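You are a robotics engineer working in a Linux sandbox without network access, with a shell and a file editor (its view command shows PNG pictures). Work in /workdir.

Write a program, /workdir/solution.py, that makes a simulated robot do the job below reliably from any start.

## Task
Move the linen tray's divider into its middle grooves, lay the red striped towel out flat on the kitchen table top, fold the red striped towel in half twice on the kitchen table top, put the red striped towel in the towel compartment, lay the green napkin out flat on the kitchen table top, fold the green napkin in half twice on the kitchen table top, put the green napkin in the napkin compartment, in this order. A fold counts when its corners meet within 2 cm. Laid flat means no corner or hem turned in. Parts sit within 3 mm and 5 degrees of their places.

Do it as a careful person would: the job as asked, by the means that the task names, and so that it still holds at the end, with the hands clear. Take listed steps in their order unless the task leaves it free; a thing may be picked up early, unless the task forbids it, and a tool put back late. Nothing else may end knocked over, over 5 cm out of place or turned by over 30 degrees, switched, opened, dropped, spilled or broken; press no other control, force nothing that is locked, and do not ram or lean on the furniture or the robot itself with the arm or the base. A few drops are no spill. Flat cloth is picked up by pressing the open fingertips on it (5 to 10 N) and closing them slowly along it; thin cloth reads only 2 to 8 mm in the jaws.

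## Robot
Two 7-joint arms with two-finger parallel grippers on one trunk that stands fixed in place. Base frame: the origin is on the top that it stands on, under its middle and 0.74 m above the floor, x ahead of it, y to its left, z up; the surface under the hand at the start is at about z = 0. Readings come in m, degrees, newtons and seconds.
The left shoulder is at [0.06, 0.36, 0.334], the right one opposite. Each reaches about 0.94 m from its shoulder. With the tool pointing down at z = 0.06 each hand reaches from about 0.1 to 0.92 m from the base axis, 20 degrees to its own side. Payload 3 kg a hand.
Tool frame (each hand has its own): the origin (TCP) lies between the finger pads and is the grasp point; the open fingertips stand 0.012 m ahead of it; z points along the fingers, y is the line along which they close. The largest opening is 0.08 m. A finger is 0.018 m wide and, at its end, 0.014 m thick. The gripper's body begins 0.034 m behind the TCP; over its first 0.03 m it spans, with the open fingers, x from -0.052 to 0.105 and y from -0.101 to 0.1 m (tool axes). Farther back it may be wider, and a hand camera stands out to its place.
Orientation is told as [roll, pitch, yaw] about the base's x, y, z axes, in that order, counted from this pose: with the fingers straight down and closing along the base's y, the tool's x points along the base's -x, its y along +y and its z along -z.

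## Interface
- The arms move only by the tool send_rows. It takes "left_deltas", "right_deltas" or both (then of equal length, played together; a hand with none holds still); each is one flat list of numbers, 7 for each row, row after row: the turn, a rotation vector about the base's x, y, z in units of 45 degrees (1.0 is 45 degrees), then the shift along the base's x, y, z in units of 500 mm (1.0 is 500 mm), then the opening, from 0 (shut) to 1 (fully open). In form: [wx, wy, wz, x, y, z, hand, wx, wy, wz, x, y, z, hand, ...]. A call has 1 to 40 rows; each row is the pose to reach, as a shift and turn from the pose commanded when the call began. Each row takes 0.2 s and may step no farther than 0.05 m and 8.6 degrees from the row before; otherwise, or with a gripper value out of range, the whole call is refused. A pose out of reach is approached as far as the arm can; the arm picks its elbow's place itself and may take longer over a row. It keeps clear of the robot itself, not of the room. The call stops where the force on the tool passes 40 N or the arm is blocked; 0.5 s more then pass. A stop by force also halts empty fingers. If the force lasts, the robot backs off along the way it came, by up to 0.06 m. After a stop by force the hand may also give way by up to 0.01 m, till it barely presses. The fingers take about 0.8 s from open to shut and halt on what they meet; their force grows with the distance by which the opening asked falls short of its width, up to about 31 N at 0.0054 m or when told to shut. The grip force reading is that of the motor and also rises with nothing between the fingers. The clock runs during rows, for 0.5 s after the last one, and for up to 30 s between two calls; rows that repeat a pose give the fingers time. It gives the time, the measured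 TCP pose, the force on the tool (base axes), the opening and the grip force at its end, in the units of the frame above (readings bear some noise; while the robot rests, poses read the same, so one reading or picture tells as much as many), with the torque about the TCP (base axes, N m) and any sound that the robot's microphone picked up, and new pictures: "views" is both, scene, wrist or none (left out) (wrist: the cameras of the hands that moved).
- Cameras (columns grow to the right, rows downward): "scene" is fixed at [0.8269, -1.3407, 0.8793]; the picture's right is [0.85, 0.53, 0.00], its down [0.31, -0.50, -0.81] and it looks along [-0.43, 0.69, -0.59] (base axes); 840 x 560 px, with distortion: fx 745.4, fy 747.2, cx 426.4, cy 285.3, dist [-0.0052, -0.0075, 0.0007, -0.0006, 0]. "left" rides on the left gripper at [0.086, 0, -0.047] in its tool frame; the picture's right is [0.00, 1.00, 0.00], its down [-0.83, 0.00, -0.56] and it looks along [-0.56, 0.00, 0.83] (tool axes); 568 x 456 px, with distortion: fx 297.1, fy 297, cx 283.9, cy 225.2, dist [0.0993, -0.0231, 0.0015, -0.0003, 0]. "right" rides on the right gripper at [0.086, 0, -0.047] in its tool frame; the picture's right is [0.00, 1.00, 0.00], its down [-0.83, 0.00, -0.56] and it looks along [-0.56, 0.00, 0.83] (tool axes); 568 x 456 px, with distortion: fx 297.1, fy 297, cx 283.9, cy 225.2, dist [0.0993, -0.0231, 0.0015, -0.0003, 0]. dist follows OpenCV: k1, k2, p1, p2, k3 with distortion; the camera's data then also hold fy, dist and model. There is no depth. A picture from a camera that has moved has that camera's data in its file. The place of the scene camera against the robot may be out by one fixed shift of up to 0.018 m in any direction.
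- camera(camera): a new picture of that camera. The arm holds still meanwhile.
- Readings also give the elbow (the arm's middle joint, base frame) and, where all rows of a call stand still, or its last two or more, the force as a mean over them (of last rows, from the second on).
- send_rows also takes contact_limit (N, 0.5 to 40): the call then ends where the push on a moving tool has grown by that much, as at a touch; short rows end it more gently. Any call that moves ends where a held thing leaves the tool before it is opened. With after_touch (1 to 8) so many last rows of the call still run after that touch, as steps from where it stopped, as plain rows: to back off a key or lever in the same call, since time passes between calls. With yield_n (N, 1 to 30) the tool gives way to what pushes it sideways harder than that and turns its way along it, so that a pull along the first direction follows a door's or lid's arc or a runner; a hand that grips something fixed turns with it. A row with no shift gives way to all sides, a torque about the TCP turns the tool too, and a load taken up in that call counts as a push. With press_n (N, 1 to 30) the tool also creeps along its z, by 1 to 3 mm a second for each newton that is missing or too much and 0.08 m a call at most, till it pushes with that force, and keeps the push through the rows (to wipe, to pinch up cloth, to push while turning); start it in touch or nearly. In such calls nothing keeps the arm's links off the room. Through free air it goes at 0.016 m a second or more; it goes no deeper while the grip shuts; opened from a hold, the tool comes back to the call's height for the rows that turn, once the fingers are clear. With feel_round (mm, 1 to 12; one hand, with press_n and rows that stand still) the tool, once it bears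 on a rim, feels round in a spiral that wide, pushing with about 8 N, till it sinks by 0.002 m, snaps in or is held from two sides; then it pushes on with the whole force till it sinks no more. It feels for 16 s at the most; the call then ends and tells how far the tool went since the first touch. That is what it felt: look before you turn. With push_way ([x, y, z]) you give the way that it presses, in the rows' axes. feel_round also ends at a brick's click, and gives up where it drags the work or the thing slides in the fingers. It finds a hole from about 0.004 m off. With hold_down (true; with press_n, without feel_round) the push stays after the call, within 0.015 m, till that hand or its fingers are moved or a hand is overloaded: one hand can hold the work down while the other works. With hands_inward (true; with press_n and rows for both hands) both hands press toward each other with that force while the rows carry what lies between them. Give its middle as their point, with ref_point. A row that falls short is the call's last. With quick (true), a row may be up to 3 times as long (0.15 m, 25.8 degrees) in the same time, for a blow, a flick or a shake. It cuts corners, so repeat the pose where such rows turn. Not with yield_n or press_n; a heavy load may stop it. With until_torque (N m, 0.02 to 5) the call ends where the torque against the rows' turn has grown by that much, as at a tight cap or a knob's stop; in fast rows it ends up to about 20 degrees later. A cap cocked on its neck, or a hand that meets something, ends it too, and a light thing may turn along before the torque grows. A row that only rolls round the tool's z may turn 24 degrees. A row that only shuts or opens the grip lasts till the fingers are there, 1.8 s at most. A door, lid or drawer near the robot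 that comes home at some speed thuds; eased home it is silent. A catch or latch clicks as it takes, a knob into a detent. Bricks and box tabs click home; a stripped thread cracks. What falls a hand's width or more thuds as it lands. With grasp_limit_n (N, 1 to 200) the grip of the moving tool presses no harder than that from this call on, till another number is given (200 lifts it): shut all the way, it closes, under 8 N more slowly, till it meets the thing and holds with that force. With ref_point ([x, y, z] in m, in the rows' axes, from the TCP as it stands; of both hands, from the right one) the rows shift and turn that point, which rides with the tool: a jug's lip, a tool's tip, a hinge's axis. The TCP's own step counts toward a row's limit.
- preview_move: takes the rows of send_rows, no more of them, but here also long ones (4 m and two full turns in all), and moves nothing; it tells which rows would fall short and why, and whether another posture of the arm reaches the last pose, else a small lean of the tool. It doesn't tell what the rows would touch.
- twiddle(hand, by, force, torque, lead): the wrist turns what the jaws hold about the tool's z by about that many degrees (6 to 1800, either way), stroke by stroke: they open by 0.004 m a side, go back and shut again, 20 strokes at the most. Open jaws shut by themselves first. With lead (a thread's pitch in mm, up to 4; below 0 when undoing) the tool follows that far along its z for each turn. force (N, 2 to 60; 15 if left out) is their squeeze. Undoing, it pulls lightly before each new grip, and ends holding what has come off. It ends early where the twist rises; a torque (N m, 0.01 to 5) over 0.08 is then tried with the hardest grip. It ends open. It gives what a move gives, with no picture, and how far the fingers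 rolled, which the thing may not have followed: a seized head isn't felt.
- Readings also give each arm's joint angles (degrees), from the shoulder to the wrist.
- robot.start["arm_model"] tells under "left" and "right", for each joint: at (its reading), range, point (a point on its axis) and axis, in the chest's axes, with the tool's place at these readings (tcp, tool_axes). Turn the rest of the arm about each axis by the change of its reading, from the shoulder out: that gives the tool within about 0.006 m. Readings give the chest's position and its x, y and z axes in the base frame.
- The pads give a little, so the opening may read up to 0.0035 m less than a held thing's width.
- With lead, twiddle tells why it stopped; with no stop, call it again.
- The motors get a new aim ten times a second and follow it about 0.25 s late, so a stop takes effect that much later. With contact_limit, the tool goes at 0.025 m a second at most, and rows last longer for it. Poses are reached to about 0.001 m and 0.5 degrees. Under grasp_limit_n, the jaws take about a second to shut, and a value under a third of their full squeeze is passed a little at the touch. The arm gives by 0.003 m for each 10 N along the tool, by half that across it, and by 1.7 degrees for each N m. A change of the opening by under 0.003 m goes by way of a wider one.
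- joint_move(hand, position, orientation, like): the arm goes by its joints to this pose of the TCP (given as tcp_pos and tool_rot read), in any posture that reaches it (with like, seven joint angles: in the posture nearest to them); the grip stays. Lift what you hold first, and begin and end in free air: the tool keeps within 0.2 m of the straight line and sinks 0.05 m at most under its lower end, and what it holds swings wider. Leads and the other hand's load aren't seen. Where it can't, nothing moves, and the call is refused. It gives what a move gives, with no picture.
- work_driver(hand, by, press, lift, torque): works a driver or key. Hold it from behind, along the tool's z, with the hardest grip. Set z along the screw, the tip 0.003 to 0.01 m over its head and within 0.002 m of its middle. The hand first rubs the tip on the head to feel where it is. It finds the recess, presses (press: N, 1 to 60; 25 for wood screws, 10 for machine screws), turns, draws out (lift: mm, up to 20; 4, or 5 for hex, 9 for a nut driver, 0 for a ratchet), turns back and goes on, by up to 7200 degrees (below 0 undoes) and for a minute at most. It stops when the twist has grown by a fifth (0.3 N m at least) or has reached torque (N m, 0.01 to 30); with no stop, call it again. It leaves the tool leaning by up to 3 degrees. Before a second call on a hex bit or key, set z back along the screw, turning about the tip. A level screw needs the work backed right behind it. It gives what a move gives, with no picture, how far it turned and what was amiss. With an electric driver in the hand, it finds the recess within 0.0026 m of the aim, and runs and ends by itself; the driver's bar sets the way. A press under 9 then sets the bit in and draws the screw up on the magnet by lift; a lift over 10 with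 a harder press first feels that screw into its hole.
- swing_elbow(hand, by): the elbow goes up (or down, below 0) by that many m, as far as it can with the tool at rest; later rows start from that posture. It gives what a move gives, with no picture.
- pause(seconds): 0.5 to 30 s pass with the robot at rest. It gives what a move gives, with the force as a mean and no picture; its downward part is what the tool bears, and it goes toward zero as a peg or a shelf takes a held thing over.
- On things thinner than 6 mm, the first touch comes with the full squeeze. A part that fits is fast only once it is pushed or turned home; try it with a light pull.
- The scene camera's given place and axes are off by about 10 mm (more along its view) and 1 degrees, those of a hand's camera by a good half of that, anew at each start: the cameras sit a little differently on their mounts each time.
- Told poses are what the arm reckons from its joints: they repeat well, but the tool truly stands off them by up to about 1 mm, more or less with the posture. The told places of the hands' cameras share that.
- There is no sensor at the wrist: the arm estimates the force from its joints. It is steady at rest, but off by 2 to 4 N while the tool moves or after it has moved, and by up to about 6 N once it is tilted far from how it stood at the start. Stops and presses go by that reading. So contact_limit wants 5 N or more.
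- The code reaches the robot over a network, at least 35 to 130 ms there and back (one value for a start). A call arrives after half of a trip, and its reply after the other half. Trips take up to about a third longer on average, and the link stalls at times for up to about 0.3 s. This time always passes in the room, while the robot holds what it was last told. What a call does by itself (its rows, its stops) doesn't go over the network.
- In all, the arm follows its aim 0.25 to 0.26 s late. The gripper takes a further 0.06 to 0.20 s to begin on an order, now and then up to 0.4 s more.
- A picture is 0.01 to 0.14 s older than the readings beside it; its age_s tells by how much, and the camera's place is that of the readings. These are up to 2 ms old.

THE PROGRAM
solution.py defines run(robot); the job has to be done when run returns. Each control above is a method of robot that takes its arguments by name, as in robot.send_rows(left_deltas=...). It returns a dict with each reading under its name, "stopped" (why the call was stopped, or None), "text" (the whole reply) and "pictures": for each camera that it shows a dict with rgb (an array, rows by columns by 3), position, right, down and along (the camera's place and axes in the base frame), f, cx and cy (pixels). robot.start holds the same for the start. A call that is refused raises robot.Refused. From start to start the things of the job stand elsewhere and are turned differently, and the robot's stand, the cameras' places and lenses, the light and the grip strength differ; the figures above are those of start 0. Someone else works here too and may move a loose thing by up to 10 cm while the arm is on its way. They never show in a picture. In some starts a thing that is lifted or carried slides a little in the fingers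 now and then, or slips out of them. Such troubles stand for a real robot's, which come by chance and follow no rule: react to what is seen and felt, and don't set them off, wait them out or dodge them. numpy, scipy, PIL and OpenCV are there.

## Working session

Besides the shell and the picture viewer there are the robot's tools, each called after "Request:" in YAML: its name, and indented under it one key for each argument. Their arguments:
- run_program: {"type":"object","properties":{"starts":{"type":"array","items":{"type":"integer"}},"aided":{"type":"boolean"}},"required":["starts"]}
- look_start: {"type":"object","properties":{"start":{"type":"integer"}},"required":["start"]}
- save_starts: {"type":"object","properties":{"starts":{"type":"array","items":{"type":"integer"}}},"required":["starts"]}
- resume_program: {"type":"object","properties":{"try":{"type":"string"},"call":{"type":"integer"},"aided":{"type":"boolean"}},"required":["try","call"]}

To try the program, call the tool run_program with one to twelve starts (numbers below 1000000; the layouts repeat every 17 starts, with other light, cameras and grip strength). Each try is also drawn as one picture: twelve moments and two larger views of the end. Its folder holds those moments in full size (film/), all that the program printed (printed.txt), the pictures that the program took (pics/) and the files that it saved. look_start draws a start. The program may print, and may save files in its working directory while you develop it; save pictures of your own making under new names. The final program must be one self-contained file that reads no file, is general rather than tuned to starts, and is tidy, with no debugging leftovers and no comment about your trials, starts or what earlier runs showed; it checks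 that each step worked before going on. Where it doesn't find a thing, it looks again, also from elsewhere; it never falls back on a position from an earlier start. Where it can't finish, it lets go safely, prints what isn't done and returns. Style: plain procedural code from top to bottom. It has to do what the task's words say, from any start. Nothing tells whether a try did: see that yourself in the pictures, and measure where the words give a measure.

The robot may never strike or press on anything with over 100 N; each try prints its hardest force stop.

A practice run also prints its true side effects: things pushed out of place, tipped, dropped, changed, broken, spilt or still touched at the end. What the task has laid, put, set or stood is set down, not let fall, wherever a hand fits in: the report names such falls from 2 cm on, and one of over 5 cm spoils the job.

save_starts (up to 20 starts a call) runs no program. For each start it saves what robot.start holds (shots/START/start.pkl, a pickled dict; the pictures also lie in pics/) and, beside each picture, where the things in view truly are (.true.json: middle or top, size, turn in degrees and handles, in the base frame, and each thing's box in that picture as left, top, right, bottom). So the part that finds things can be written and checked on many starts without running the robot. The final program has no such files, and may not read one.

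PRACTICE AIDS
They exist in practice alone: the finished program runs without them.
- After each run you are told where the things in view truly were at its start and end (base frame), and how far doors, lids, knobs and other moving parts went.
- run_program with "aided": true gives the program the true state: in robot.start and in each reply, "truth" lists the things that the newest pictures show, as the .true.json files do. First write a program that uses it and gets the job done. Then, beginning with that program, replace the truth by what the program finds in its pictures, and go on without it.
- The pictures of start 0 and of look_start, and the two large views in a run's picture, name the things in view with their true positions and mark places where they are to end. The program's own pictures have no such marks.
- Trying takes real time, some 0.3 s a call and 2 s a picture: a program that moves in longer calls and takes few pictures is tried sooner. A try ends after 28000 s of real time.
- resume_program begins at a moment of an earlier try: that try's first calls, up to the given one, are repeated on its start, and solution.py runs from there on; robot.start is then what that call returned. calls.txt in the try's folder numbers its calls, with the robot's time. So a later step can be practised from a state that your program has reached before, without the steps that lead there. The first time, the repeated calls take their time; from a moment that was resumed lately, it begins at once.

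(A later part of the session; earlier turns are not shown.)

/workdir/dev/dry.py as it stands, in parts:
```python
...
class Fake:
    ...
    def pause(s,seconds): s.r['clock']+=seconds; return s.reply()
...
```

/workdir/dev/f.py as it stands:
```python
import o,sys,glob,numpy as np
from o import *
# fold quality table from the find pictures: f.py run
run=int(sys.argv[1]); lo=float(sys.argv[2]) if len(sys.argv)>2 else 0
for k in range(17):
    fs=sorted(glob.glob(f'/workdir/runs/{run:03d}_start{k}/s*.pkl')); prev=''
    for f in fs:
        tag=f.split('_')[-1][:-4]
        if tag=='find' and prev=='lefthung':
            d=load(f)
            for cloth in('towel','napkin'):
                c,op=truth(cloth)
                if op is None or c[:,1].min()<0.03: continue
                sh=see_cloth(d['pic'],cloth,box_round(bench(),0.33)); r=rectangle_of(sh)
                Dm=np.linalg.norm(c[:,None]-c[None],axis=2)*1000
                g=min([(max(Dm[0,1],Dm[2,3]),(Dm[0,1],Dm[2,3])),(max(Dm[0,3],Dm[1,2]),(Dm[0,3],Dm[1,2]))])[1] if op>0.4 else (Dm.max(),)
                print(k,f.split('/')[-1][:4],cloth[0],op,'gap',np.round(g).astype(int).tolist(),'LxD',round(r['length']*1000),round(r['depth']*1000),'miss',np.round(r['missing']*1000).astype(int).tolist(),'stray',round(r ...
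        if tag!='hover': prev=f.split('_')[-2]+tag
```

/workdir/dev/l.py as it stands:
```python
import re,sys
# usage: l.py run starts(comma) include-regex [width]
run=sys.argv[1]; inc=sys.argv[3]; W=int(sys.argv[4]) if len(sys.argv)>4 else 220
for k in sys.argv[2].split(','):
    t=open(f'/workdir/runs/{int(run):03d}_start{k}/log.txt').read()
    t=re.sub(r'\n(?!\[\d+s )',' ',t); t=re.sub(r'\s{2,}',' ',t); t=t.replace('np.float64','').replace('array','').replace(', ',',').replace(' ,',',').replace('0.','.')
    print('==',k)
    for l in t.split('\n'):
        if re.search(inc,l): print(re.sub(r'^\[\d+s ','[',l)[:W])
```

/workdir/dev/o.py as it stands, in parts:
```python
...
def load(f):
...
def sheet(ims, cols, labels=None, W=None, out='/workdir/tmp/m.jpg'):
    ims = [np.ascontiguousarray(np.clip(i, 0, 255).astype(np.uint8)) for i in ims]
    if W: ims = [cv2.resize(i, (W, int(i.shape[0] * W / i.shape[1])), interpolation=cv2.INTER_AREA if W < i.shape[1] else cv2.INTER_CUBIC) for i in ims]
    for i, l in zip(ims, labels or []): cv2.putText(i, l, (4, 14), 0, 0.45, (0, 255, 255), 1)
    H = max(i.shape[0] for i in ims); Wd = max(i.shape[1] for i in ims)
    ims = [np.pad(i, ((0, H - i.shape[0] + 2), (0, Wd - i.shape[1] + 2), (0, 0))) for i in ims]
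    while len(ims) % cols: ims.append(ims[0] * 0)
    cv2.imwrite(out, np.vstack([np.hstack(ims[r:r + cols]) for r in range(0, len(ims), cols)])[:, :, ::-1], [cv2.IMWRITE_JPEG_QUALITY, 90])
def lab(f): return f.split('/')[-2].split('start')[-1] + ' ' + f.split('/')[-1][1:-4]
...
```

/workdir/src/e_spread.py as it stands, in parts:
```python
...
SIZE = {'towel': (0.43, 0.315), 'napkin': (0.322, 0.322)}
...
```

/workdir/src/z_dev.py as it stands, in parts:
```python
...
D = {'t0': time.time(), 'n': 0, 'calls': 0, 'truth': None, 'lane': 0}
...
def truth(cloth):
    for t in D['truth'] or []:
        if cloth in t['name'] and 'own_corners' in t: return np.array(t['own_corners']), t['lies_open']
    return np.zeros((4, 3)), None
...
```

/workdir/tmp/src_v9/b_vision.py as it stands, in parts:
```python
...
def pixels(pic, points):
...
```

```bash
cd /workdir/dev; sed -i "s/prev=='lefthung'/prev=='leftlaid'/" f.py; python f.py 16; cat o.py | head -70; for k in 0 2 4 8; do python l.py 16 $k 'PLOW|CARRY|PUT|STOWED|FOLD|TWO' 420 | sed 's/q\[[^]]*\]//g'; done
```

```text
0 s039 t 0.5 gap [41, 8] LxD 219 319 miss [11, 3, 0, 0] stray 9 [[275,179,1],[590,175,1],[597,171,1],[306,191,25]]
0 s047 t 0.28 gap [63] LxD 223 171 miss [2, 27, 1, 0] stray 20 [[546,142,9],[589,174,10],[572,151,1],[529,157,1]]
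2 s033 t 0.51 gap [7, 7] LxD 219 320 miss [5, 2, 1, 1] stray 5 [[593,170,2],[276,171,4],[276,177,1],[591,177,1]]
2 s040 t 0.26 gap [35] LxD 220 164 miss [3, 10, 5, 10] stray 9 [[568,151,4],[535,141,1],[562,155,1],[567,153,2]]
4 s038 t 0.5 gap [6, 11] LxD 219 318 miss [1, 2, 1, 1] stray 6 [[283,179,4],[596,187,1],[594,179,8],[279,176,8]]
4 s044 t 0.27 gap [15] LxD 220 162 miss [0, 4, 4, 3] stray 4 [[548,156,2],[556,157,3],[555,152,11],[544,153,1]]
7 s044 n 0.5 gap [5, 18] LxD 160 327 miss [3, 11, 8, 1] stray 8 [[278,171,3],[600,183,1],[608,199,1],[282,174,2]]
8 s031 t 0.51 gap [6, 7] LxD 218 317 miss [4, 2, 1, 2] stray 4 [[591,171,3],[277,171,7],[273,173,2],[589,176,1]]
8 s037 t 0.27 gap [28] LxD 219 162 miss [3, 5, 2, 1] stray 4 [[567,150,4],[542,144,1],[566,152,2],[568,155,3]]
8 s069 n 0.5 gap [5, 9] LxD 161 324 miss [3, 2, 1, 1] stray 4 [[269,170,4],[266,173,1],[593,171,1],[593,171,10]]
11 s055 n 0.49 gap [16, 18] LxD 162 324 miss [7, 11, 2, 1] stray 8 [[275,182,6],[581,184,14],[593,186,1],[277,196,13]]
import kin, sys, pickle, glob, os, numpy as np, cv2
for _f in sorted(glob.glob('/workdir/src/[a-z]_*.py')): exec(compile(open(_f).read(), _f, 'exec'))
D['quiet'] = True
S.update(table=dict(front=0.608, left=0.536, right=-0.90), tray=dict(middle=np.array([0.353, -0.097]), along=np.array([1.0, 0]), length=0.424, width=0.276), wood={}, mount={})
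def load(f):
    d = pickle.load(open(f, 'rb')); d['hand'] = h = f.split('/')[-1].split('_')[1]; s = f.split('/')[-2].split('start')[-1]
    d['pic']['rgb'] = np.ascontiguousarray(cv2.imdecode(d['png'], 1)[:, :, ::-1])
    if 'S' in d: S.update(d['S']); S['now'] = d['now']
    elif h != 'scene':
        raw = d['pic']; S['now'] = d['now'] = d['last']
        def conv(raw, L): return {'rgb': raw['rgb'], 'hand': h, 'opening': L[h + '_gripper_width'], 'tool': (np.array(L[h + '_tcp_pos']), kin.rot(*L[h + '_tool_rot'])), 'position': raw['position'], 'axes': np.array([raw['right'], raw['down'], raw['along']]), 'lens': np.array([[raw['f'], 0, raw['cx']], [0, raw['fy'], raw['cy']], [0, 0, 1]]), 'dist': raw['dist']}
        d['pic'] = remount(conv(raw, d['now']), np.load(f'/workdir/tmp/fix_{s}_{h}.npy'))
        c = pickle.load(open(sorted(glob.glob(os.path.dirname(f) + f'/s*_{h}_cal.pkl'))[0], 'rb')); c['pic']['rgb'] = np.ascontiguousarray(cv2.imdecode(c['png'], 1)[:, :, ::-1])
        learn_wood(conv(c['pic'], c['last']), (0.25, 0.55, 0.1, 0.45) if h == 'left' else (0.3, 0.55, -0.55, -0.3))
    D['truth'] = d['truth']
    return d
def sheet(ims, cols, labels=None, W=None, out='/workdir/tmp/m.jpg'):
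    ims = [np.ascontiguousarray(np.clip(i, 0, 255).astype(np.uint8)) for i in ims]
    if W: ims = [cv2.resize(i, (W, int(i.shape[0] * W / i.shape[1])), interpolation=cv2.INTER_AREA if W < i.shape[1] else cv2.INTER_CUBIC) for i in ims]
    for i, l in zip(ims, labels or []): cv2.putText(i, l, (4, 14), 0, 0.45, (0, 255, 255), 1)
    H = max(i.shape[0] for i in ims); Wd = max(i.shape[1] for i in ims)
    ims = [np.pad(i, ((0, H - i.shape[0] + 2), (0, Wd - i.shape[1] + 2), (0, 0))) for i in ims]
    while len(ims) % cols: ims.append(ims[0] * 0)
    cv2.imwrite(out, np.vstack([np.hstack(ims[r:r + cols]) for r in range(0, len(ims), cols)])[:, :, ::-1], [cv2.IMWRITE_JPEG_QUALITY, 90])
def lab(f): return f.split('/')[-2].split('start')[-1] + ' ' + f.split('/')[-1][1:-4]
def px(p, box): return (int(round((p[1] - box[2]) / MM)), int(round((p[0] - box[0]) / MM)))
def drawn(d, box, seg=True):
    rgb = np.ascontiguousarray(redraw(d['pic'], grid(box, 0.002))[0].astype(np.uint8))
    for cloth in ('towel', 'napkin'):
        sh = see_cloth(d['pic'], cloth, box) if seg else None
        if sh:
            cv2.polylines(rgb, [np.array([px(p, box) for p in sh['outline']])], True, (0, 255, 255), 1)
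            for c in sh['corners']:
                cv2.circle(rgb, px(c['at'], box), 7, (255, 255, 0), 1); cv2.putText(rgb, f"{c['flaw']:.1f}", tuple(np.add(px(c['at'], box), (7, -5)).tolist()), 0, 0.55, (255, 255, 0), 1)
        for p in truth(cloth)[0]: cv2.circle(rgb, px(p, box), 3, (0, 80, 255) if p[2] < 0.02 else (255, 0, 255), -1)
    return rgb
BOXES = {'B': (0.17, 0.65, 0.0, 0.6), 'A': (0.0, 0.65, -0.93, -0.4), 'T': (0.1, 0.6, -0.28, 0.1)}
if __name__ == '__main__':
    mode, cols, Wd = sys.argv[1], int(sys.argv[2]), int(sys.argv[3]); fs = sys.argv[4:]
    sheet([load(f)['pic']['rgb'] if mode == 'raw' else drawn(load(f), BOXES[mode.upper()], mode.isupper()) for f in fs], cols, [lab(f) for f in fs], Wd)
== 0
[337.6 c163] FOLD hung L [.576,.066,.237] [0,-8,179] F[1,-2,0] w.0025 g31  R [.293,.065,.235] [0,-7,0] F[-1,0,2] w.0025 g31  [[.277,.081,.025],[.576,.063,.024],[.591,.075,.024],[.307,.042,.04]]
[343.0 c165] FOLD laid L [.577,.371,.02] [0,-7,179] F[0,-3,4] w.0025 g31  R [.294,.37,.02] [0,-8,0] F[0,-1,2] w.0025 g31  [[.275,.179,.001],[.59,.175,.001],[.597,.171,.001],[.306,.191,.025]]
[372.1 c180] TWO .0025 .0046 [[.287,.184,.001],[.585,.182,.005],[.576,.171,.004],[.327,.193,.025]]
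[382.6 c187] TWO .0024 .0046 [[.303,.177,.001],[.584,.183,.007],[.571,.17,.004],[.331,.193,.025]]
[393.5 c194] TWO .0149 .0046 [[.323,.17,.001],[.575,.177,.006],[.563,.166,.005],[.343,.193,.027]]
[398.9 c197] FOLD hung L [.644,.331,.185] [0,-8,-90] F[1,0,0] w.0046 g31  R [.644,.159,.181] [0,-7,89] F[0,0,1] w.0143 g27  [[.652,.127,.051],[.672,.161,.016],[.664,.141,.03],[.618,.146,.069]]
[403.0 c199] FOLD laid L [.43,.346,.024] [0,-7,-90] F[1,-2,1] w.0048 g31  R [.43,.177,.024] [0,-8,90] F[1,-1,1] w.0143 g27  [[.546,.142,.009],[.589,.173,.01],[.571,.15,.001],[.529,.157,.001]]
[45.1 c230] PLOW .0046 .0054 [[.55,.14,.008],[.593,.171,.01],[.574,.149,.001],[.532,.156,.001]]
[457.1 c233] CARRY L [.585,-.007,.265] [0,-8,-90] F[0,0,0] w.0043 g31  R [.587,-.186,.262] [0,-7,89] F[0,1,-1] w.0053 g21  [[.589,-.214,.13],[.602,-.179,.093],[.588,-.203,.114],[.561,-.182,.131]]
[462.0 c235] PUT L [.401,-.007,.054] [0,-8,-89] F[1,-2,0] w.0043 g31  R [.4,-.185,.054] [0,-7,90] F[2,1,1] w.0053 g21  [[.504,-.222,.014],[.545,-.184,.022],[.528,-.207,.007],[.519,-.204,.007]]
[469.7 c240] STOWED [[[.504,-.222,.015],[.545,-.184,.022],[.528,-.206,.007],[.519,-.204,.007]],.28]
== 2
[241.2 c125] FOLD hung L [.576,.067,.236] [0,-8,-179] F[0,0,-1] w.0025 g37  R [.291,.065,.236] [0,-8,0] F[0,-1,0] w.0025 g38  [[.588,.069,.022],[.283,.044,.022],[.294,.096,.032],[.582,.07,.022]]
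[246.4 c127] FOLD laid L [.578,.371,.02] [0,-7,-180] F[0,0,0] w.0025 g36  R [.291,.37,.021] [0,-7,0] F[1,-1,0] w.0025 g37  [[.593,.17,.002],[.276,.171,.004],[.276,.177,.001],[.591,.177,.001]]
[272.3 c142] TWO .0025 .0025 [[.571,.171,.001],[.301,.174,.005],[.288,.182,.001],[.583,.18,.001]]
[289.7 c150] TWO .0043 .0025 [[.568,.169,.001],[.322,.169,.006],[.305,.176,.001],[.573,.176,.001]]
[295.2 c153] FOLD hung L [.645,.334,.184] [0,-8,-90] F[0,-1,0] w.0025 g36  R [.645,.159,.18] [0,-7,89] F[0,-1,-1] w.0043 g41  [[.651,.146,.03],[.624,.134,.052],[.648,.147,.03],[.65,.143,.027]]
[299.2 c155] FOLD laid L [.431,.351,.025] [0,-8,-90] F[0,0,0] w.0025 g37  R [.43,.177,.026] [0,-8,90] F[-1,0,4] w.0043 g41  [[.568,.153,.004],[.535,.142,.001],[.563,.157,.001],[.567,.155,.002]]
[35.0 c188] PLOW .0022 .0047 [[.565,.145,.004],[.532,.137,.001],[.559,.149,.001],[.563,.147,.002]]
[389.3 c207] PLOW .0022 .0065 [[.575,.138,.004],[.542,.132,.001],[.57,.142,.001],[.574,.139,.002]]
[42.4 c225] PLOW .0025 .0043 [[.574,.13,.004],[.55,.128,.001],[.579,.137,.001],[.582,.134,.003]]
== 4
[285.6 c148] FOLD hung L [.574,.067,.236] [0,-8,-179] F[0,0,-2] w.0027 g22  R [.289,.065,.234] [0,-7,0] F[0,2,0] w.0027 g22  [[.285,.061,.02],[.586,.068,.023],[.589,.058,.023],[.283,.047,.021]]
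[291.5 c150] FOLD laid L [.576,.37,.032] [0,-8,179] F[0,0,-1] w.0027 g23  R [.291,.37,.033] [0,-8,0] F[1,0,-1] w.0027 g22  [[.283,.179,.004],[.596,.187,.001],[.594,.179,.008],[.279,.176,.008]]
[314.0 c164] TWO .0051 .0047 [[.305,.18,.004],[.576,.185,.001],[.573,.178,.006],[.303,.177,.007]]
[319.5 c167] FOLD hung L [.642,.339,.182] [0,-8,-89] F[0,1,-1] w.0047 g24  R [.642,.16,.178] [0,-8,90] F[0,0,0] w.0047 g30  [[.621,.146,.029],[.649,.147,.025],[.654,.142,.029],[.619,.143,.03]]
[323.4 c169] FOLD laid L [.428,.354,.036] [0,-7,-89] F[1,0,-1] w.0047 g25  R [.429,.176,.036] [0,-7,90] F[2,0,-2] w.0047 g30  [[.548,.156,.002],[.556,.157,.003],[.555,.152,.011],[.544,.153,.001]]
== 8
[218.1 c111] FOLD hung L [.576,.066,.236] [0,-8,-179] F[0,0,0] w.0024 g22  R [.291,.065,.236] [0,-8,0] F[0,0,2] w.0024 g34  [[.585,.066,.023],[.281,.048,.023],[.275,.088,.025],[.582,.072,.022]]
[223.5 c113] FOLD laid L [.577,.37,.02] [0,-8,-179] F[1,-1,2] w.0024 g23  R [.291,.37,.021] [0,-7,0] F[0,-1,2] w.0024 g34  [[.591,.171,.003],[.277,.171,.007],[.273,.173,.001],[.589,.176,.001]]
[248.4 c128] TWO .0035 .0042 [[.567,.17,.002],[.304,.17,.007],[.297,.171,.001],[.569,.175,.001]]
[253.8 c131] FOLD hung L [.645,.338,.184] [0,-8,-89] F[0,-2,2] w.0042 g34  R [.644,.16,.184] [0,-7,89] F[-1,0,2] w.0035 g32  [[.664,.139,.04],[.609,.134,.051],[.661,.144,.03],[.666,.145,.033]]
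[258.0 c133] FOLD laid L [.429,.354,.025] [0,-8,-89] F[3,-1,3] w.0046 g34  R [.43,.176,.025] [0,-7,90] F[0,0,5] w.0035 g32  [[.561,.148,.004],[.537,.144,.001],[.561,.15,.002],[.562,.153,.003]]
[31.1 c165] PLOW .0046 .0042 [[.571,.147,.004],[.544,.141,.001],[.569,.148,.002],[.57,.15,.003]]
[317.2 c168] CARRY L [.588,-.008,.265] [0,-8,-90] F[0,0,1] w.0046 g34  R [.589,-.185,.264] [0,-7,89] F[-2,0,0] w.0042 g27  [[.612,-.201,.119],[.582,-.218,.133],[.609,-.203,.113],[.61,-.198,.117]]
[322.0 c170] PUT L [.404,-.008,.054] [0,-7,-90] F[2,-2,2] w.0046 g34  R [.403,-.185,.054] [0,-8,90] F[0,-1,2] w.0042 g28  [[.529,-.209,.011],[.505,-.22,.007],[.526,-.215,.008],[.527,-.21,.01]]
[33.1 c175] STOWED [[[.529,-.209,.011],[.505,-.22,.007],[.526,-.215,.009],[.527,-.21,.01]],.26]
[519.5 c270] FOLD hung L [.576,.066,.183] [0,-8,-179] F[0,1,2] w.0021 g34  R [.285,.066,.183] [0,-7,0] F[0,-2,1] w.0021 g21  [[.27,.05,.024],[.27,.064,.023],[.589,.07,.022],[.591,.056,.024]]
[524.1 c272] FOLD laid L [.576,.317,.02] [0,-8,-179] F[0,0,1] w.0021 g34  R [.285,.316,.02] [0,-8,0] F[0,-2,1] w.0021 g21  [[.269,.17,.003],[.266,.173,.001],[.593,.171,.001],[.593,.171,.01]]
[551.5 c287] TWO .0038 .0024 [[.294,.174,.004],[.284,.182,.001],[.566,.172,.001],[.566,.174,.01]]
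[557.0 c290] FOLD hung L [.644,.283,.187] [0,-8,-90] F[0,-2,0] w.0024 g34  R [.644,.16,.186] [0,-7,90] F[0,0,1] w.0038 g34  [[.622,.125,.046],[.632,.159,.01],[.639,.125,.045],[.649,.128,.048]]
[561.4 c292] FOLD laid L [.426,.298,.025] [0,-8,-90] F[2,-1,3] w.0024 g34  R [.426,.176,.025] [0,-7,89] F[0,0,2] w.0038 g34  [[.553,.142,.001],[.586,.176,.001],[.552,.141,.001],[.551,.143,.01]] 
```

```bash
cd /workdir/dev; ls ../runs/016_start8 | grep pkl | tr '\n' ' '; R=../runs/016_start; python o.py raw 4 480 ${R}8/s031* ${R}8/s034* ${R}8/s035* ${R}8/s036* ${R}8/s037* ${R}4/s041* ${R}4/s042* ${R}4/s043* ${R}4/s044* ${R}8/s07[2-4]*
```

```text
s001_left_cal.pkl s002_right_cal.pkl s003_left_cal.pkl s004_right_cal.pkl s005_left_cal.pkl s006_right_cal.pkl s007_right_edge.pkl s008_left_tray.pkl s009_right_find.pkl s010_right_find.pkl s011_right_hover.pkl s012_left_rough.pkl s013_left_trail.pkl s014_left_hover.pkl s015_right_diag.pkl s016_right_hover.pkl s017_right_hung.pkl s018_left_find.pkl s019_right_hover.pkl s020_left_hover.pkl s021_right_out.pkl s022_right_edge.pkl s023_left_find.pkl s024_right_hover.pkl s025_left_hover.pkl s026_left_find.pkl s027_right_hover.pkl s028_left_hover.pkl s029_left_hung.pkl s030_left_laid.pkl s031_left_find.pkl s032_right_hover.pkl s033_left_hover.pkl s034_right_two.pkl s035_left_hung.pkl s036_left_laid.pkl s037_left_find.pkl s038_left_tray.pkl s039_left_div.pkl s040_left_tray.pkl s041_left_tray.pkl s042_right_hover.pkl s043_left_hover.pkl s044_left_plow.pkl s045_left_carry.pkl s046_left_put.pkl s047_left_tray.pkl s048_right_find.pkl s049_right_hover.pkl s050_left_rough.pkl s051_left_trail.pkl s052_left_hover.pkl s053_right_diag.pkl s054_right_hover.pkl s055_right_hung.pkl s056_left_find.pkl s057_right_hover.pkl s058_left_hover.pkl s059_right_out.pkl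 s060_right_edge.pkl s061_left_find.pkl s062_right_hover.pkl s063_left_hover.pkl s064_left_find.pkl s065_right_hover.pkl s066_left_hover.pkl s067_left_hung.pkl s068_left_laid.pkl s069_left_find.pkl s070_right_hover.pkl s071_left_hover.pkl s072_right_two.pkl s073_left_hung.pkl s074_left_laid.pkl 
```

View /workdir/tmp/m.jpg

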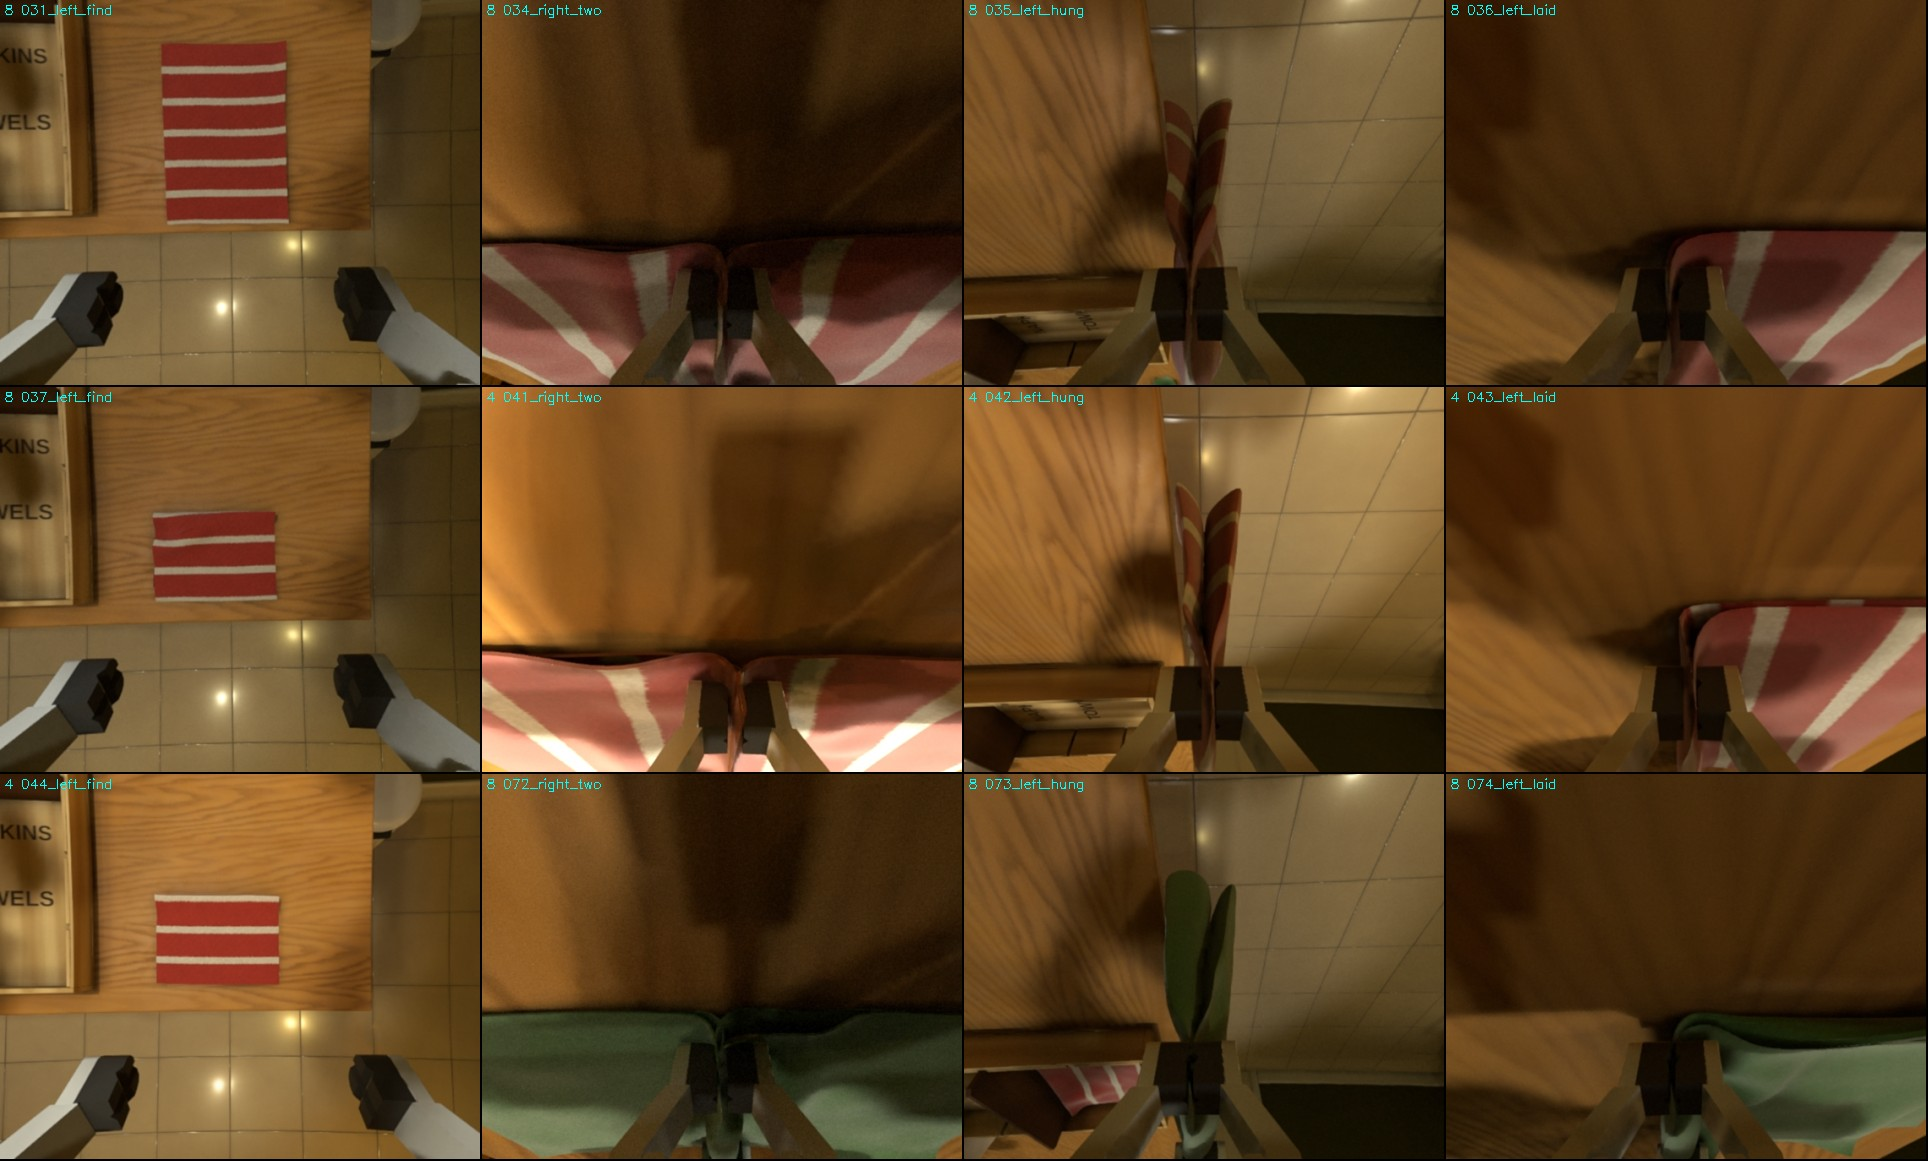

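```bash
cd /workdir; cp solution.py tmp/solution_016.py; cp -r src tmp/src_v10; cat > solution.py <<'E'
import time
def run(robot):
    print('begin', time.time(), robot.start['clock'])
    for k in range(3):
        robot.pause(seconds=5)
        print(time.time())
E
```

```text
(no output)
```

Request:
resume_program:
  try: "016_start2"
  call: 3

```text
start 2: the program ran to its end; ended at 19 s after 3 calls; force stops 0; side effects: none; picture: runs/017_start2/film.png
truly, at the start (base frame, m): tray divider middle [0.243, -0.097, 0.045], turned 90.0 degrees; red striped towel middle [0.224, -0.733, 0.021], its own corners [[0.272, -0.824, 0.003], [0.265, -0.71, 0.002], [0.262, -0.61, 0.001], [0.102, -0.802, 0.001]], 27% lying open; kitchen table top top [0.198, -0.182, 0.0], turned 90.0 degrees; towel compartment top [0.457, -0.097, 0.006], turned 90.0 degrees; green napkin middle [0.517, -0.711, 0.022], its own corners [[0.496, -0.722, 0.003], [0.533, -0.599, 0.001], [0.48, -0.676, 0.001], [0.491, -0.859, 0.002]], 24% lying open; napkin compartment top [0.249, -0.097, 0.006], turned 90.0 degrees; linen tray middle [0.353, -0.097, 0.028], turned 90.0 degrees
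truly, at the end (base frame, m): tray divider middle [0.243, -0.097, 0.045], turned 90.0 degrees; red striped towel middle [0.224, -0.733, 0.021], its own corners [[0.272, -0.824, 0.003], [0.265, -0.71, 0.002], [0.262, -0.61, 0.001], [0.102, -0.802, 0.001]], 27% lying open; towel compartment top [0.457, -0.097, 0.006], turned 90.0 degrees; green napkin middle [0.517, -0.711, 0.022], its own corners [[0.496, -0.722, 0.003], [0.533, -0.599, 0.001], [0.48, -0.676, 0.001], [0.491, -0.859, 0.002]], 24% lying open
begin 1798054824.4430292 2.3
1798054831.4198973
1798054839.2463486
1798054846.7762344
```

Request:
resume_program:
  try: "016_start8"
  call: 3

```text
start 8: the program ran to its end; ended at 20 s after 3 calls; force stops 0; side effects: none; picture: runs/018_start8/film.png
truly, at the start (base frame, m): tray divider middle [0.243, -0.097, 0.045], turned 90.0 degrees; red striped towel middle [0.178, -0.674, 0.016], its own corners [[0.197, -0.75, 0.001], [0.277, -0.643, 0.001], [0.192, -0.558, 0.015], [0.015, -0.692, 0.001]], 32% lying open; towel compartment top [0.457, -0.097, 0.006], turned 90.0 degrees; green napkin middle [0.502, -0.695, 0.024], its own corners [[0.468, -0.682, 0.001], [0.519, -0.575, 0.001], [0.452, -0.665, 0.035], [0.508, -0.843, 0.001]], 19% lying open; napkin compartment top [0.249, -0.097, 0.006], turned 90.0 degrees; linen tray middle [0.353, -0.097, 0.028], turned 90.0 degrees
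truly, at the end (base frame, m): tray divider middle [0.243, -0.097, 0.045], turned 90.0 degrees; red striped towel middle [0.178, -0.674, 0.016], its own corners [[0.197, -0.75, 0.001], [0.277, -0.643, 0.001], [0.192, -0.558, 0.015], [0.015, -0.692, 0.001]], 32% lying open; towel compartment top [0.457, -0.097, 0.006], turned 90.0 degrees; green napkin middle [0.502, -0.695, 0.024], its own corners [[0.468, -0.682, 0.001], [0.519, -0.575, 0.001], [0.452, -0.665, 0.035], [0.508, -0.843, 0.001]], 19% lying open; napkin compartment top [0.249, -0.097, 0.006], turned 90.0 degrees
begin 1798054904.2049856 3.0
1798054911.3856044
1798054919.662233
1798054927.507999
```

```bash
cd /workdir; ls -t runs | head -4; for d in $(ls -t runs | head -2); do cat runs/$d/printed.txt; done
```

```text
018_start8
017_start2
016_start5
016_start6
begin 1798054904.2049856 3.0
1798054911.3856044
1798054919.662233
1798054927.507999
begin 1798054824.4430292 2.3
1798054831.4198973
1798054839.2463486
1798054846.7762344
```

```bash
cd /workdir/dev; R=../runs/016_start; fs=""; for k in 1 3 9 11; do for f in $(ls ${R}$k/s*_left_find.pkl | head -6); do fs="$fs $f"; done; done; python o.py B 6 320 $fs
```

```text
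(no output)
```

View /workdir/tmp/m.jpg

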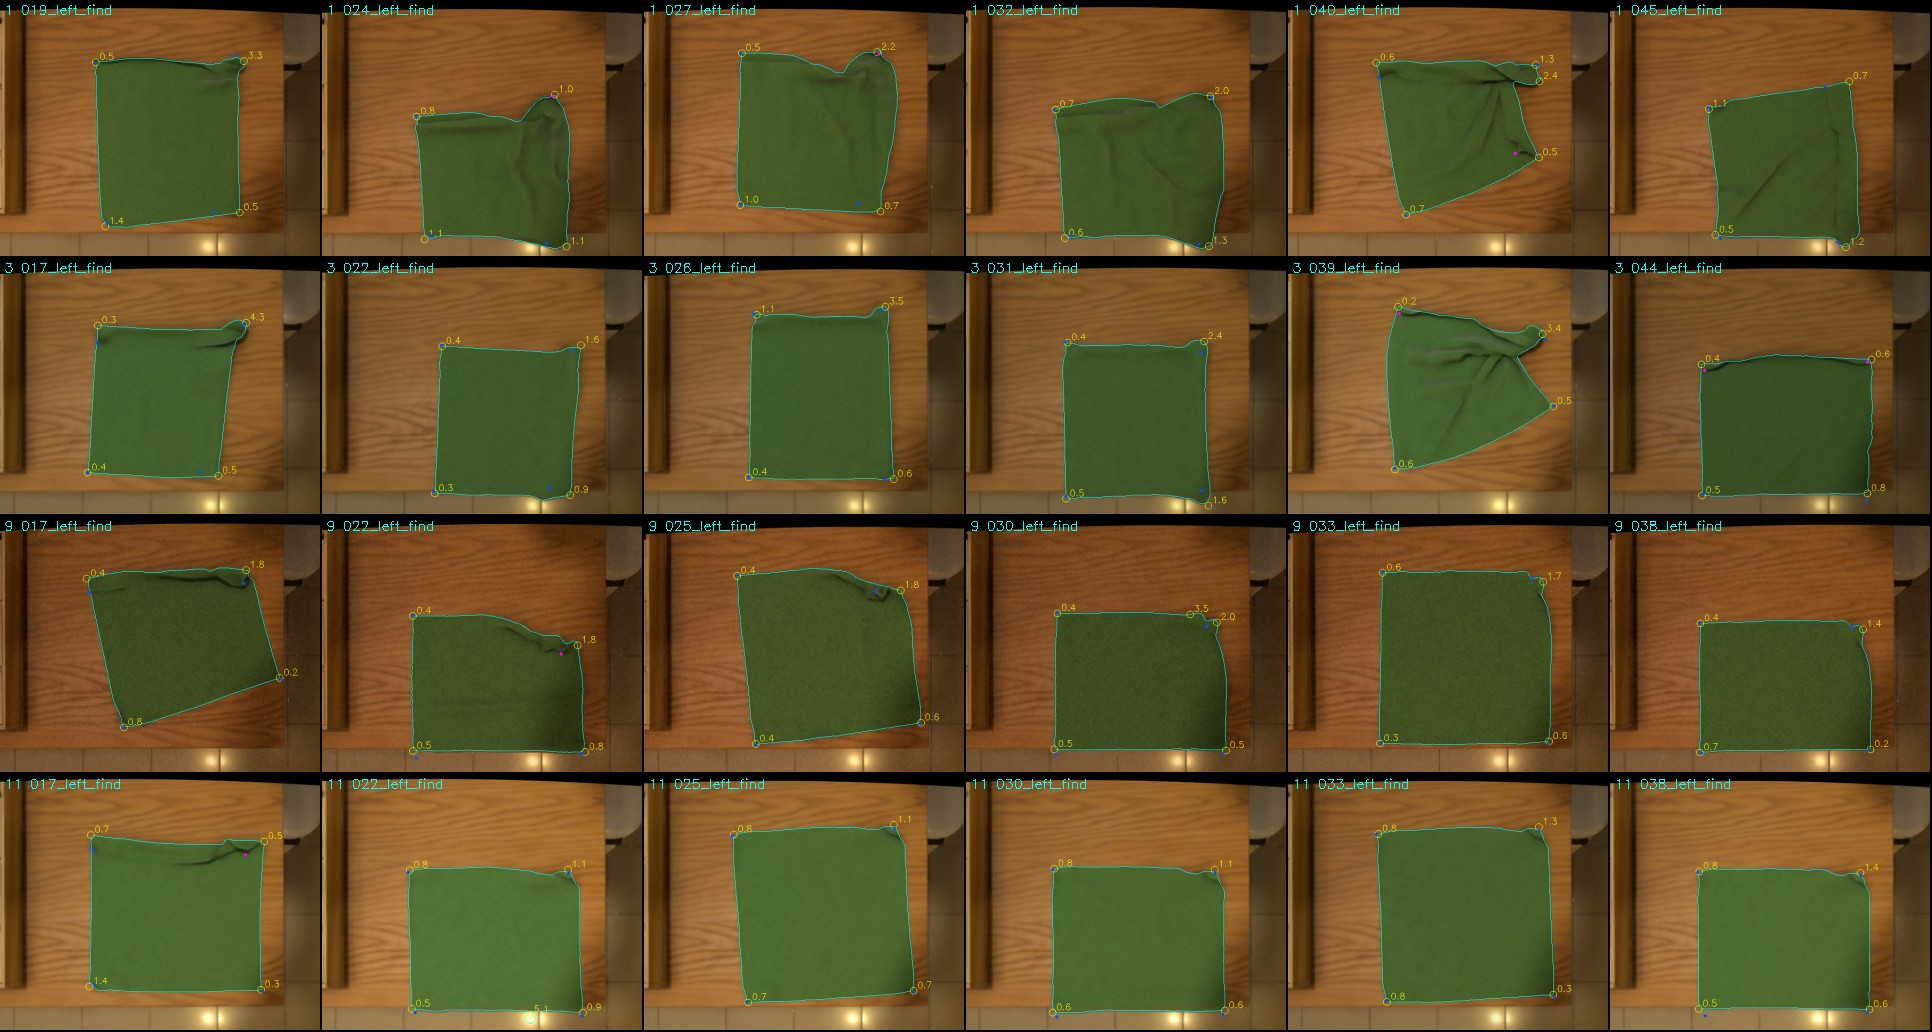

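```bash
cd /workdir/dev; cat > z1.py <<'E'
from o import *
ims=[];labs=[]
for f in sys.argv[1:]:
    d=load(f); cloth='napkin' if truth('napkin')[0][:,1].max()>0.1 else 'towel'
    c=truth(cloth)[0]; p=c[np.argmin(c[:,0]-c[:,1])]
    x,y=np.meshgrid(np.arange(p[0]-0.04,p[0]+0.08,0.0004),np.arange(p[1]-0.08,p[1]+0.04,0.0004),indexing='ij')
    pts=np.stack([x,y,0*x+0.004],-1); uv=pixels(d['pic'],pts).astype(np.float32)
    rgb=cv2.remap(d['pic']['rgb'],uv,None,cv2.INTER_CUBIC).astype(float); rgb=np.clip(rgb*1.7,0,255).astype(np.uint8)
    cv2.circle(rgb,(200,100),3,(0,0,255),-1)
    ims.append(rgb); labs.append(lab(f)+' z%d'%(p[2]*1000))
sheet(ims,6,labs)
E
R=../runs/016_start; python z1.py ${R}9/s0{17,22,25,30,33,38}_* ${R}11/s0{17,22,25,30,33,38}_* ${R}1/s0{19,24,27,32}_* ${R}3/s0{17,22}_*
```

```text
(no output)
```

View /workdir/tmp/m.jpg

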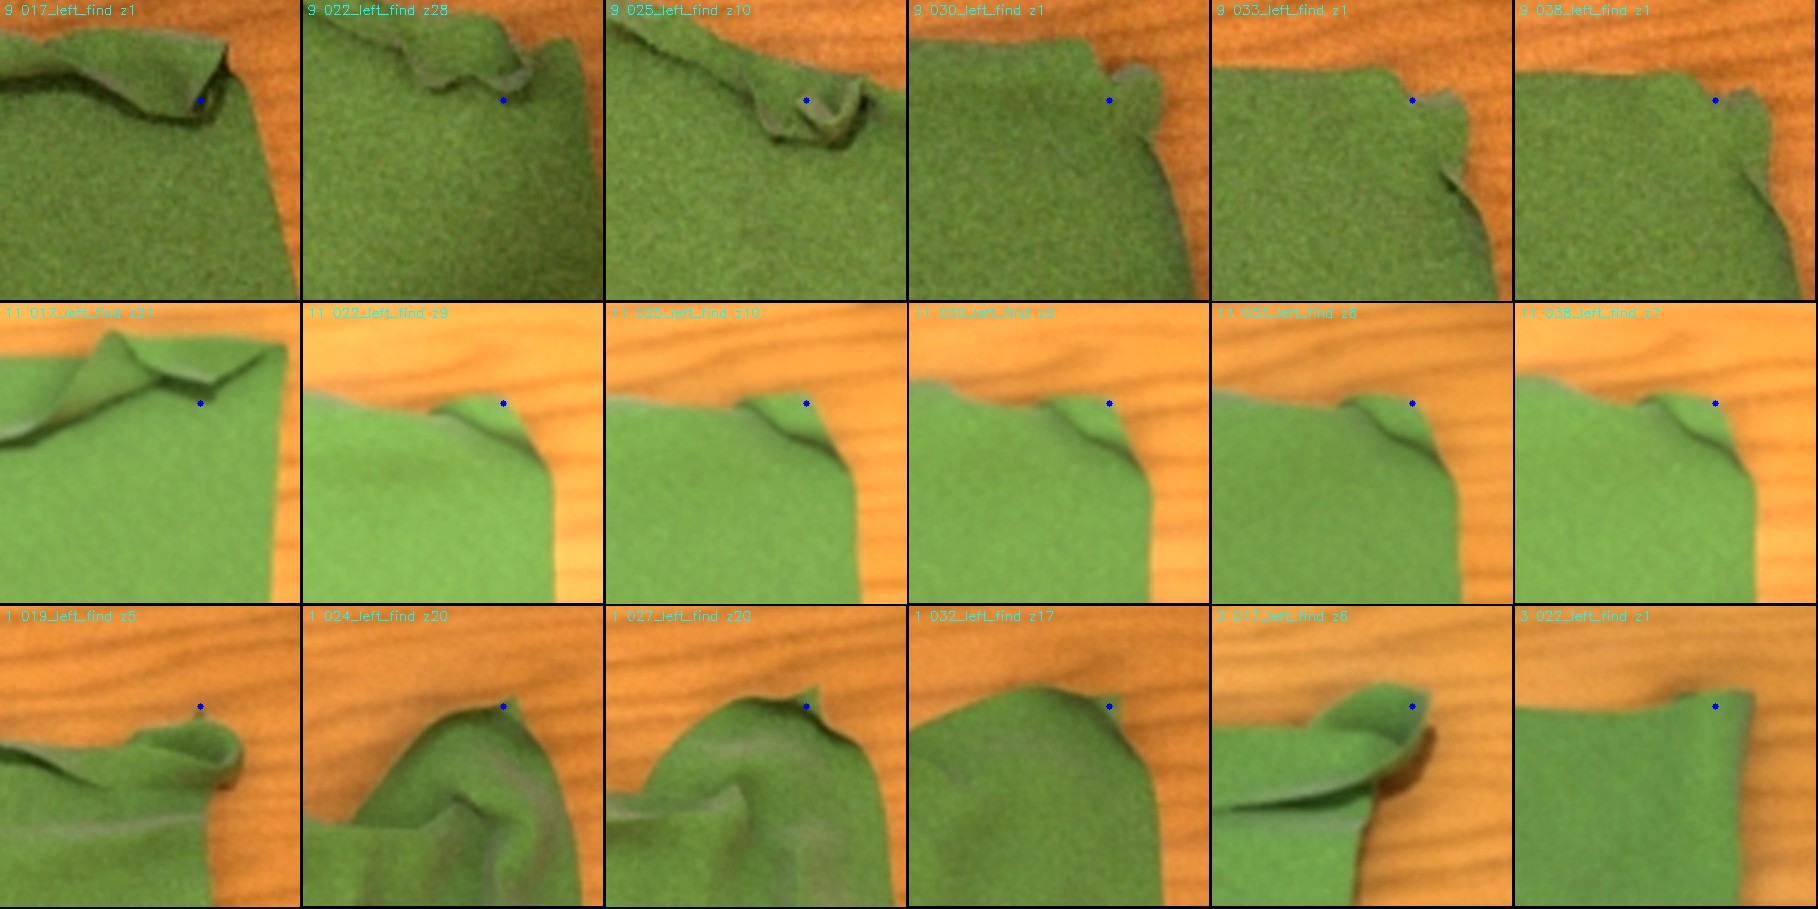

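```bash
cd /workdir/dev; cat > z2.py <<'E'
from o import *
from scipy.optimize import least_squares
def deficits(c,cloth):
    L,W=SIZE[cloth]; d=[np.linalg.norm(c[i,:2]-c[(i+1)%4,:2]) for i in range(4)]
    if d[0]+d[2]<d[1]+d[3]: L,W=W,L
    m=np.array([[0,0],[L,0],[L,W],[0,W]])
    a=np.cross(np.r_[c[1,:2]-c[0,:2],0],np.r_[c[3,:2]-c[0,:2],0])[2]
    if a<0: m[:,1]*=-1
    def res(p): return (m@np.array([[np.cos(p[0]),np.sin(p[0])],[-np.sin(p[0]),np.cos(p[0])]])+p[1:]-c[:,:2]).ravel()
    r=least_squares(res,[np.arctan2(*(c[1,:2]-c[0,:2])[::-1]),*c[0,:2]],loss='cauchy',f_scale=0.003)
    return np.linalg.norm(r.fun.reshape(4,2),axis=1)
for run in map(int,sys.argv[1].split(',')):
  for k in range(12):
    out=[]
    for f in sorted(glob.glob(f'/workdir/runs/{run:03d}_start{k}/s*_left_find.pkl')):
        d=pickle.load(open(f,'rb')); D['truth']=d['truth']
        for cloth in('towel','napkin'):
            c,op=truth(cloth)
            if op is None or op<0.88 or c[:,0].max()>0.612: continue
            e=deficits(c,cloth); mid=c.mean(0)
            out.append(f"{f.split('/')[-1][1:4]}{cloth[0]}{op}:"+','.join(f"c{i}{'NF'[int(c[i,0]>mid[0])]}{'RL'[int(c[i,1]>mid[1])]}{e[i]*1000:.0f}z{c[i,2]*1000:.0f}" for i in range(4) if e[i]>0.008))
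    print(run,k,' '.join(out))
E
python z2.py 12,13,14,16
```

```text
12 0 
12 1 019n0.9:c2NR39z5,c3NL39z9 023n0.9:c2FR43z1,c3FL83z20
12 2 
12 3 
12 4 
12 5 
12 6 
12 7 
12 8 
12 9 031n0.89:c2NR52z1,c3NL68z4 035n0.9:c2FR57z1,c3FL64z1
12 10 
12 11 
13 0 
13 1 
13 2 
13 3 
13 4 
13 5 
13 6 
13 7 
13 8 
13 9 
13 10 
13 11 
14 0 031t0.97:c1NR9z11,c3FL34z5 032t0.97:c1NR9z11,c3FL34z5 033t0.97:c1NR9z11,c3FL34z5 034t0.97:c1NR9z11,c3FL34z5 035t0.97:c1NR9z11,c3FL34z5 036t0.97:c1NR9z11,c3FL34z5 037t0.97:c1NR9z11,c3FL34z5 038t0.97:c1NR9z11,c3FL34z5 039t0.97:c1NR9z11,c3FL34z5 040t0.97:c1NR9z11,c3FL34z5 041t0.97:c1NR9z11,c3FL34z5 042t0.97:c1NR9z11,c3FL34z5 043t0.97:c1NR9z11,c3FL34z5 044t0.97:c1NR9z11,c3FL34z5 045t0.97:c1NR9z11,c3FL34z5 046t0.97:c1NR9z11,c3FL34z5 047t0.97:c1NR9z11,c3FL34z5 048t0.97:c1NR9z11,c3FL34z5 049t0.97:c1NR9z11,c3FL34z5 050t0.97:c1NR9z11,c3FL34z5 051t0.97:c1NR9z11,c3FL34z5 052t0.97:c1NR9z11,c3FL34z5 053t0.97:c1NR9z11,c3FL34z5 054t0.97:c1NR9z11,c3FL34z5 055t0.97:c1NR9z11,c3FL34z5 056t0.97:c1NR9z11,c3FL34z5 057t0.97:c1NR9z11,c3FL34z5 058t0.97:c1NR9z11,c3FL34z5 059t0.97:c1NR9z11,c3FL34z5 060t0.97:c1NR9z11,c3FL34z5
14 1 028n0.99:c1FR15z16 029n0.99:c1FR15z16
14 2 020t0.93:c2NL57z7 028t1.0:
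14 3 050n0.89:c1NL26z8,c2NR33z9,c3FR36z1
14 4 
14 5 020n0.88:c2NR90z2,c3NL54z2 028n1.0:c3NL30z14 032n0.98:c1FR9z2,c3NL19z16 033n0.98:c1FR9z2,c3NL19z16 034n0.98:c1FR9z2,c3NL19z16 035n0.98:c1FR9z2,c3NL19z16 036n0.98:c1FR9z2,c3NL19z16 037n0.98:c1FR9z2,c3NL19z16 038n0.98:c1FR9z2,c3NL19z16 039n0.98:c1FR9z2,c3NL19z16 040n0.98:c1FR9z2,c3NL19z16 041n0.98:c1FR9z2,c3NL19z16 042n0.98:c1FR9z2,c3NL19z16 043n0.98:c1FR9z2,c3NL19z16 044n0.98:c1FR9z2,c3NL19z16 045n0.98:c1FR9z2,c3NL19z16 046n0.98:c1FR9z2,c3NL19z16 047n0.98:c1FR9z2,c3NL19z16 048n0.98:c1FR9z2,c3NL19z16 049n0.98:c1FR9z2,c3NL19z16 050n0.98:c1FR9z2,c3NL19z16 051n0.98:c1FR9z2,c3NL19z16 052n0.98:c1FR9z2,c3NL19z16 053n0.98:c1FR9z2,c3NL19z16 054n0.98:c1FR9z2,c3NL19z16 055n0.98:c1FR9z2,c3NL19z16 056n0.98:c1FR9z2,c3NL19z16 057n0.98:c1FR9z2,c3NL19z16 058n0.98:c1FR9z2,c3NL19z16 059n0.98:c1FR9z2,c3NL19z16 060n0.98:c1FR9z2,c3NL19z16 061n0.98:c1FR9z2,c3NL19z16 062n0.98:c1FR9z2,c3NL19z16
14 6 026t0.88:c1NL76z3,c2NR68z9 029t0.88:c1NL78z3,c2NR75z7 037t1.0:
14 7 025n0.99:c3NL18z12 066t0.96:c3FL67z1
14 8 045t1.0:
14 9 
14 10 029t0.99: 064t0.94:c1NL14z21,c2NR83z5,c3FR64z1
14 11 025n0.97:c3NL31z2
16 0 034t1.0:c3NR39z23
16 1 
16 2 028t1.0:c2NL13z25
16 3 047n0.95:c1FL23z12,c2FR18z1,c3NR19z21 048n0.95:c1FL23z12,c2FR18z1,c3NR19z21 049n0.95:c1FL23z12,c2FR18z1,c3NR19z21 050n0.95:c1FL23z12,c2FR18z1,c3NR19z21 051n0.95:c1FL23z12,c2FR18z1,c3NR19z21 052n0.95:c1FL23z12,c2FR18z1,c3NR19z21 053n0.95:c1FL23z12,c2FR18z1,c3NR19z21 054n0.95:c1FL23z12,c2FR18z1,c3NR19z21 055n0.95:c1FL23z12,c2FR18z1,c3NR19z21 056n0.95:c1FL23z12,c2FR18z1,c3NR19z21
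16 4 033t1.0:
16 5 
16 6 
16 7 017n0.99: 018n0.99: 019n0.99: 020n0.99: 021n0.99: 022n0.99: 023n0.99: 024n0.99: 025n0.99: 026n0.99: 027n0.99: 028n0.99: 029n0.99: 030n0.99: 031n0.99: 032n0.99: 033n0.99: 034n0.99: 035n0.99: 036n0.99: 037n0.99: 038n0.99: 039n0.99:
16 8 026t1.0: 064n1.0:
16 9 025n0.91:c1NL90z10,c2FL11z1 033n0.99:c1NL43z1,c2FL11z1 041n0.98:c1NL40z1 042n0.98:c1NL40z1 050n0.98:c1NL40z1 051n0.98:c1NL40z1
16 10 045t0.89:c2NL84z8,c3FL52z6
16 11 025n0.98:c1FR9z11,c3NL21z10 033n0.98:c1FR10z12,c3NL18z6 041n0.98:c1FR17z14,c2FL9z1,c3NL20z6 042n0.98:c1FR17z14,c2FL9z1,c3NL20z6 050n0.98:c1FR14z13,c3NL17z6
```

```bash
cd /workdir/dev; R=../runs/016_start; fs=""; for k in 0 6 10 5; do for f in $(ls ${R}$k/s*_right_diag.pkl); do n=$(basename $f | cut -c2-4); g=$(ls ${R}$k/s*_left_find.pkl | awk -F'/s' -v n=$n '{if (substr($NF,1,3)+0>n+0) {print; exit}}'); [ -n "$g" ] && fs="$fs $f $g"; done; done; python o.py B 6 320 $fs
```

```text
(no output)
```

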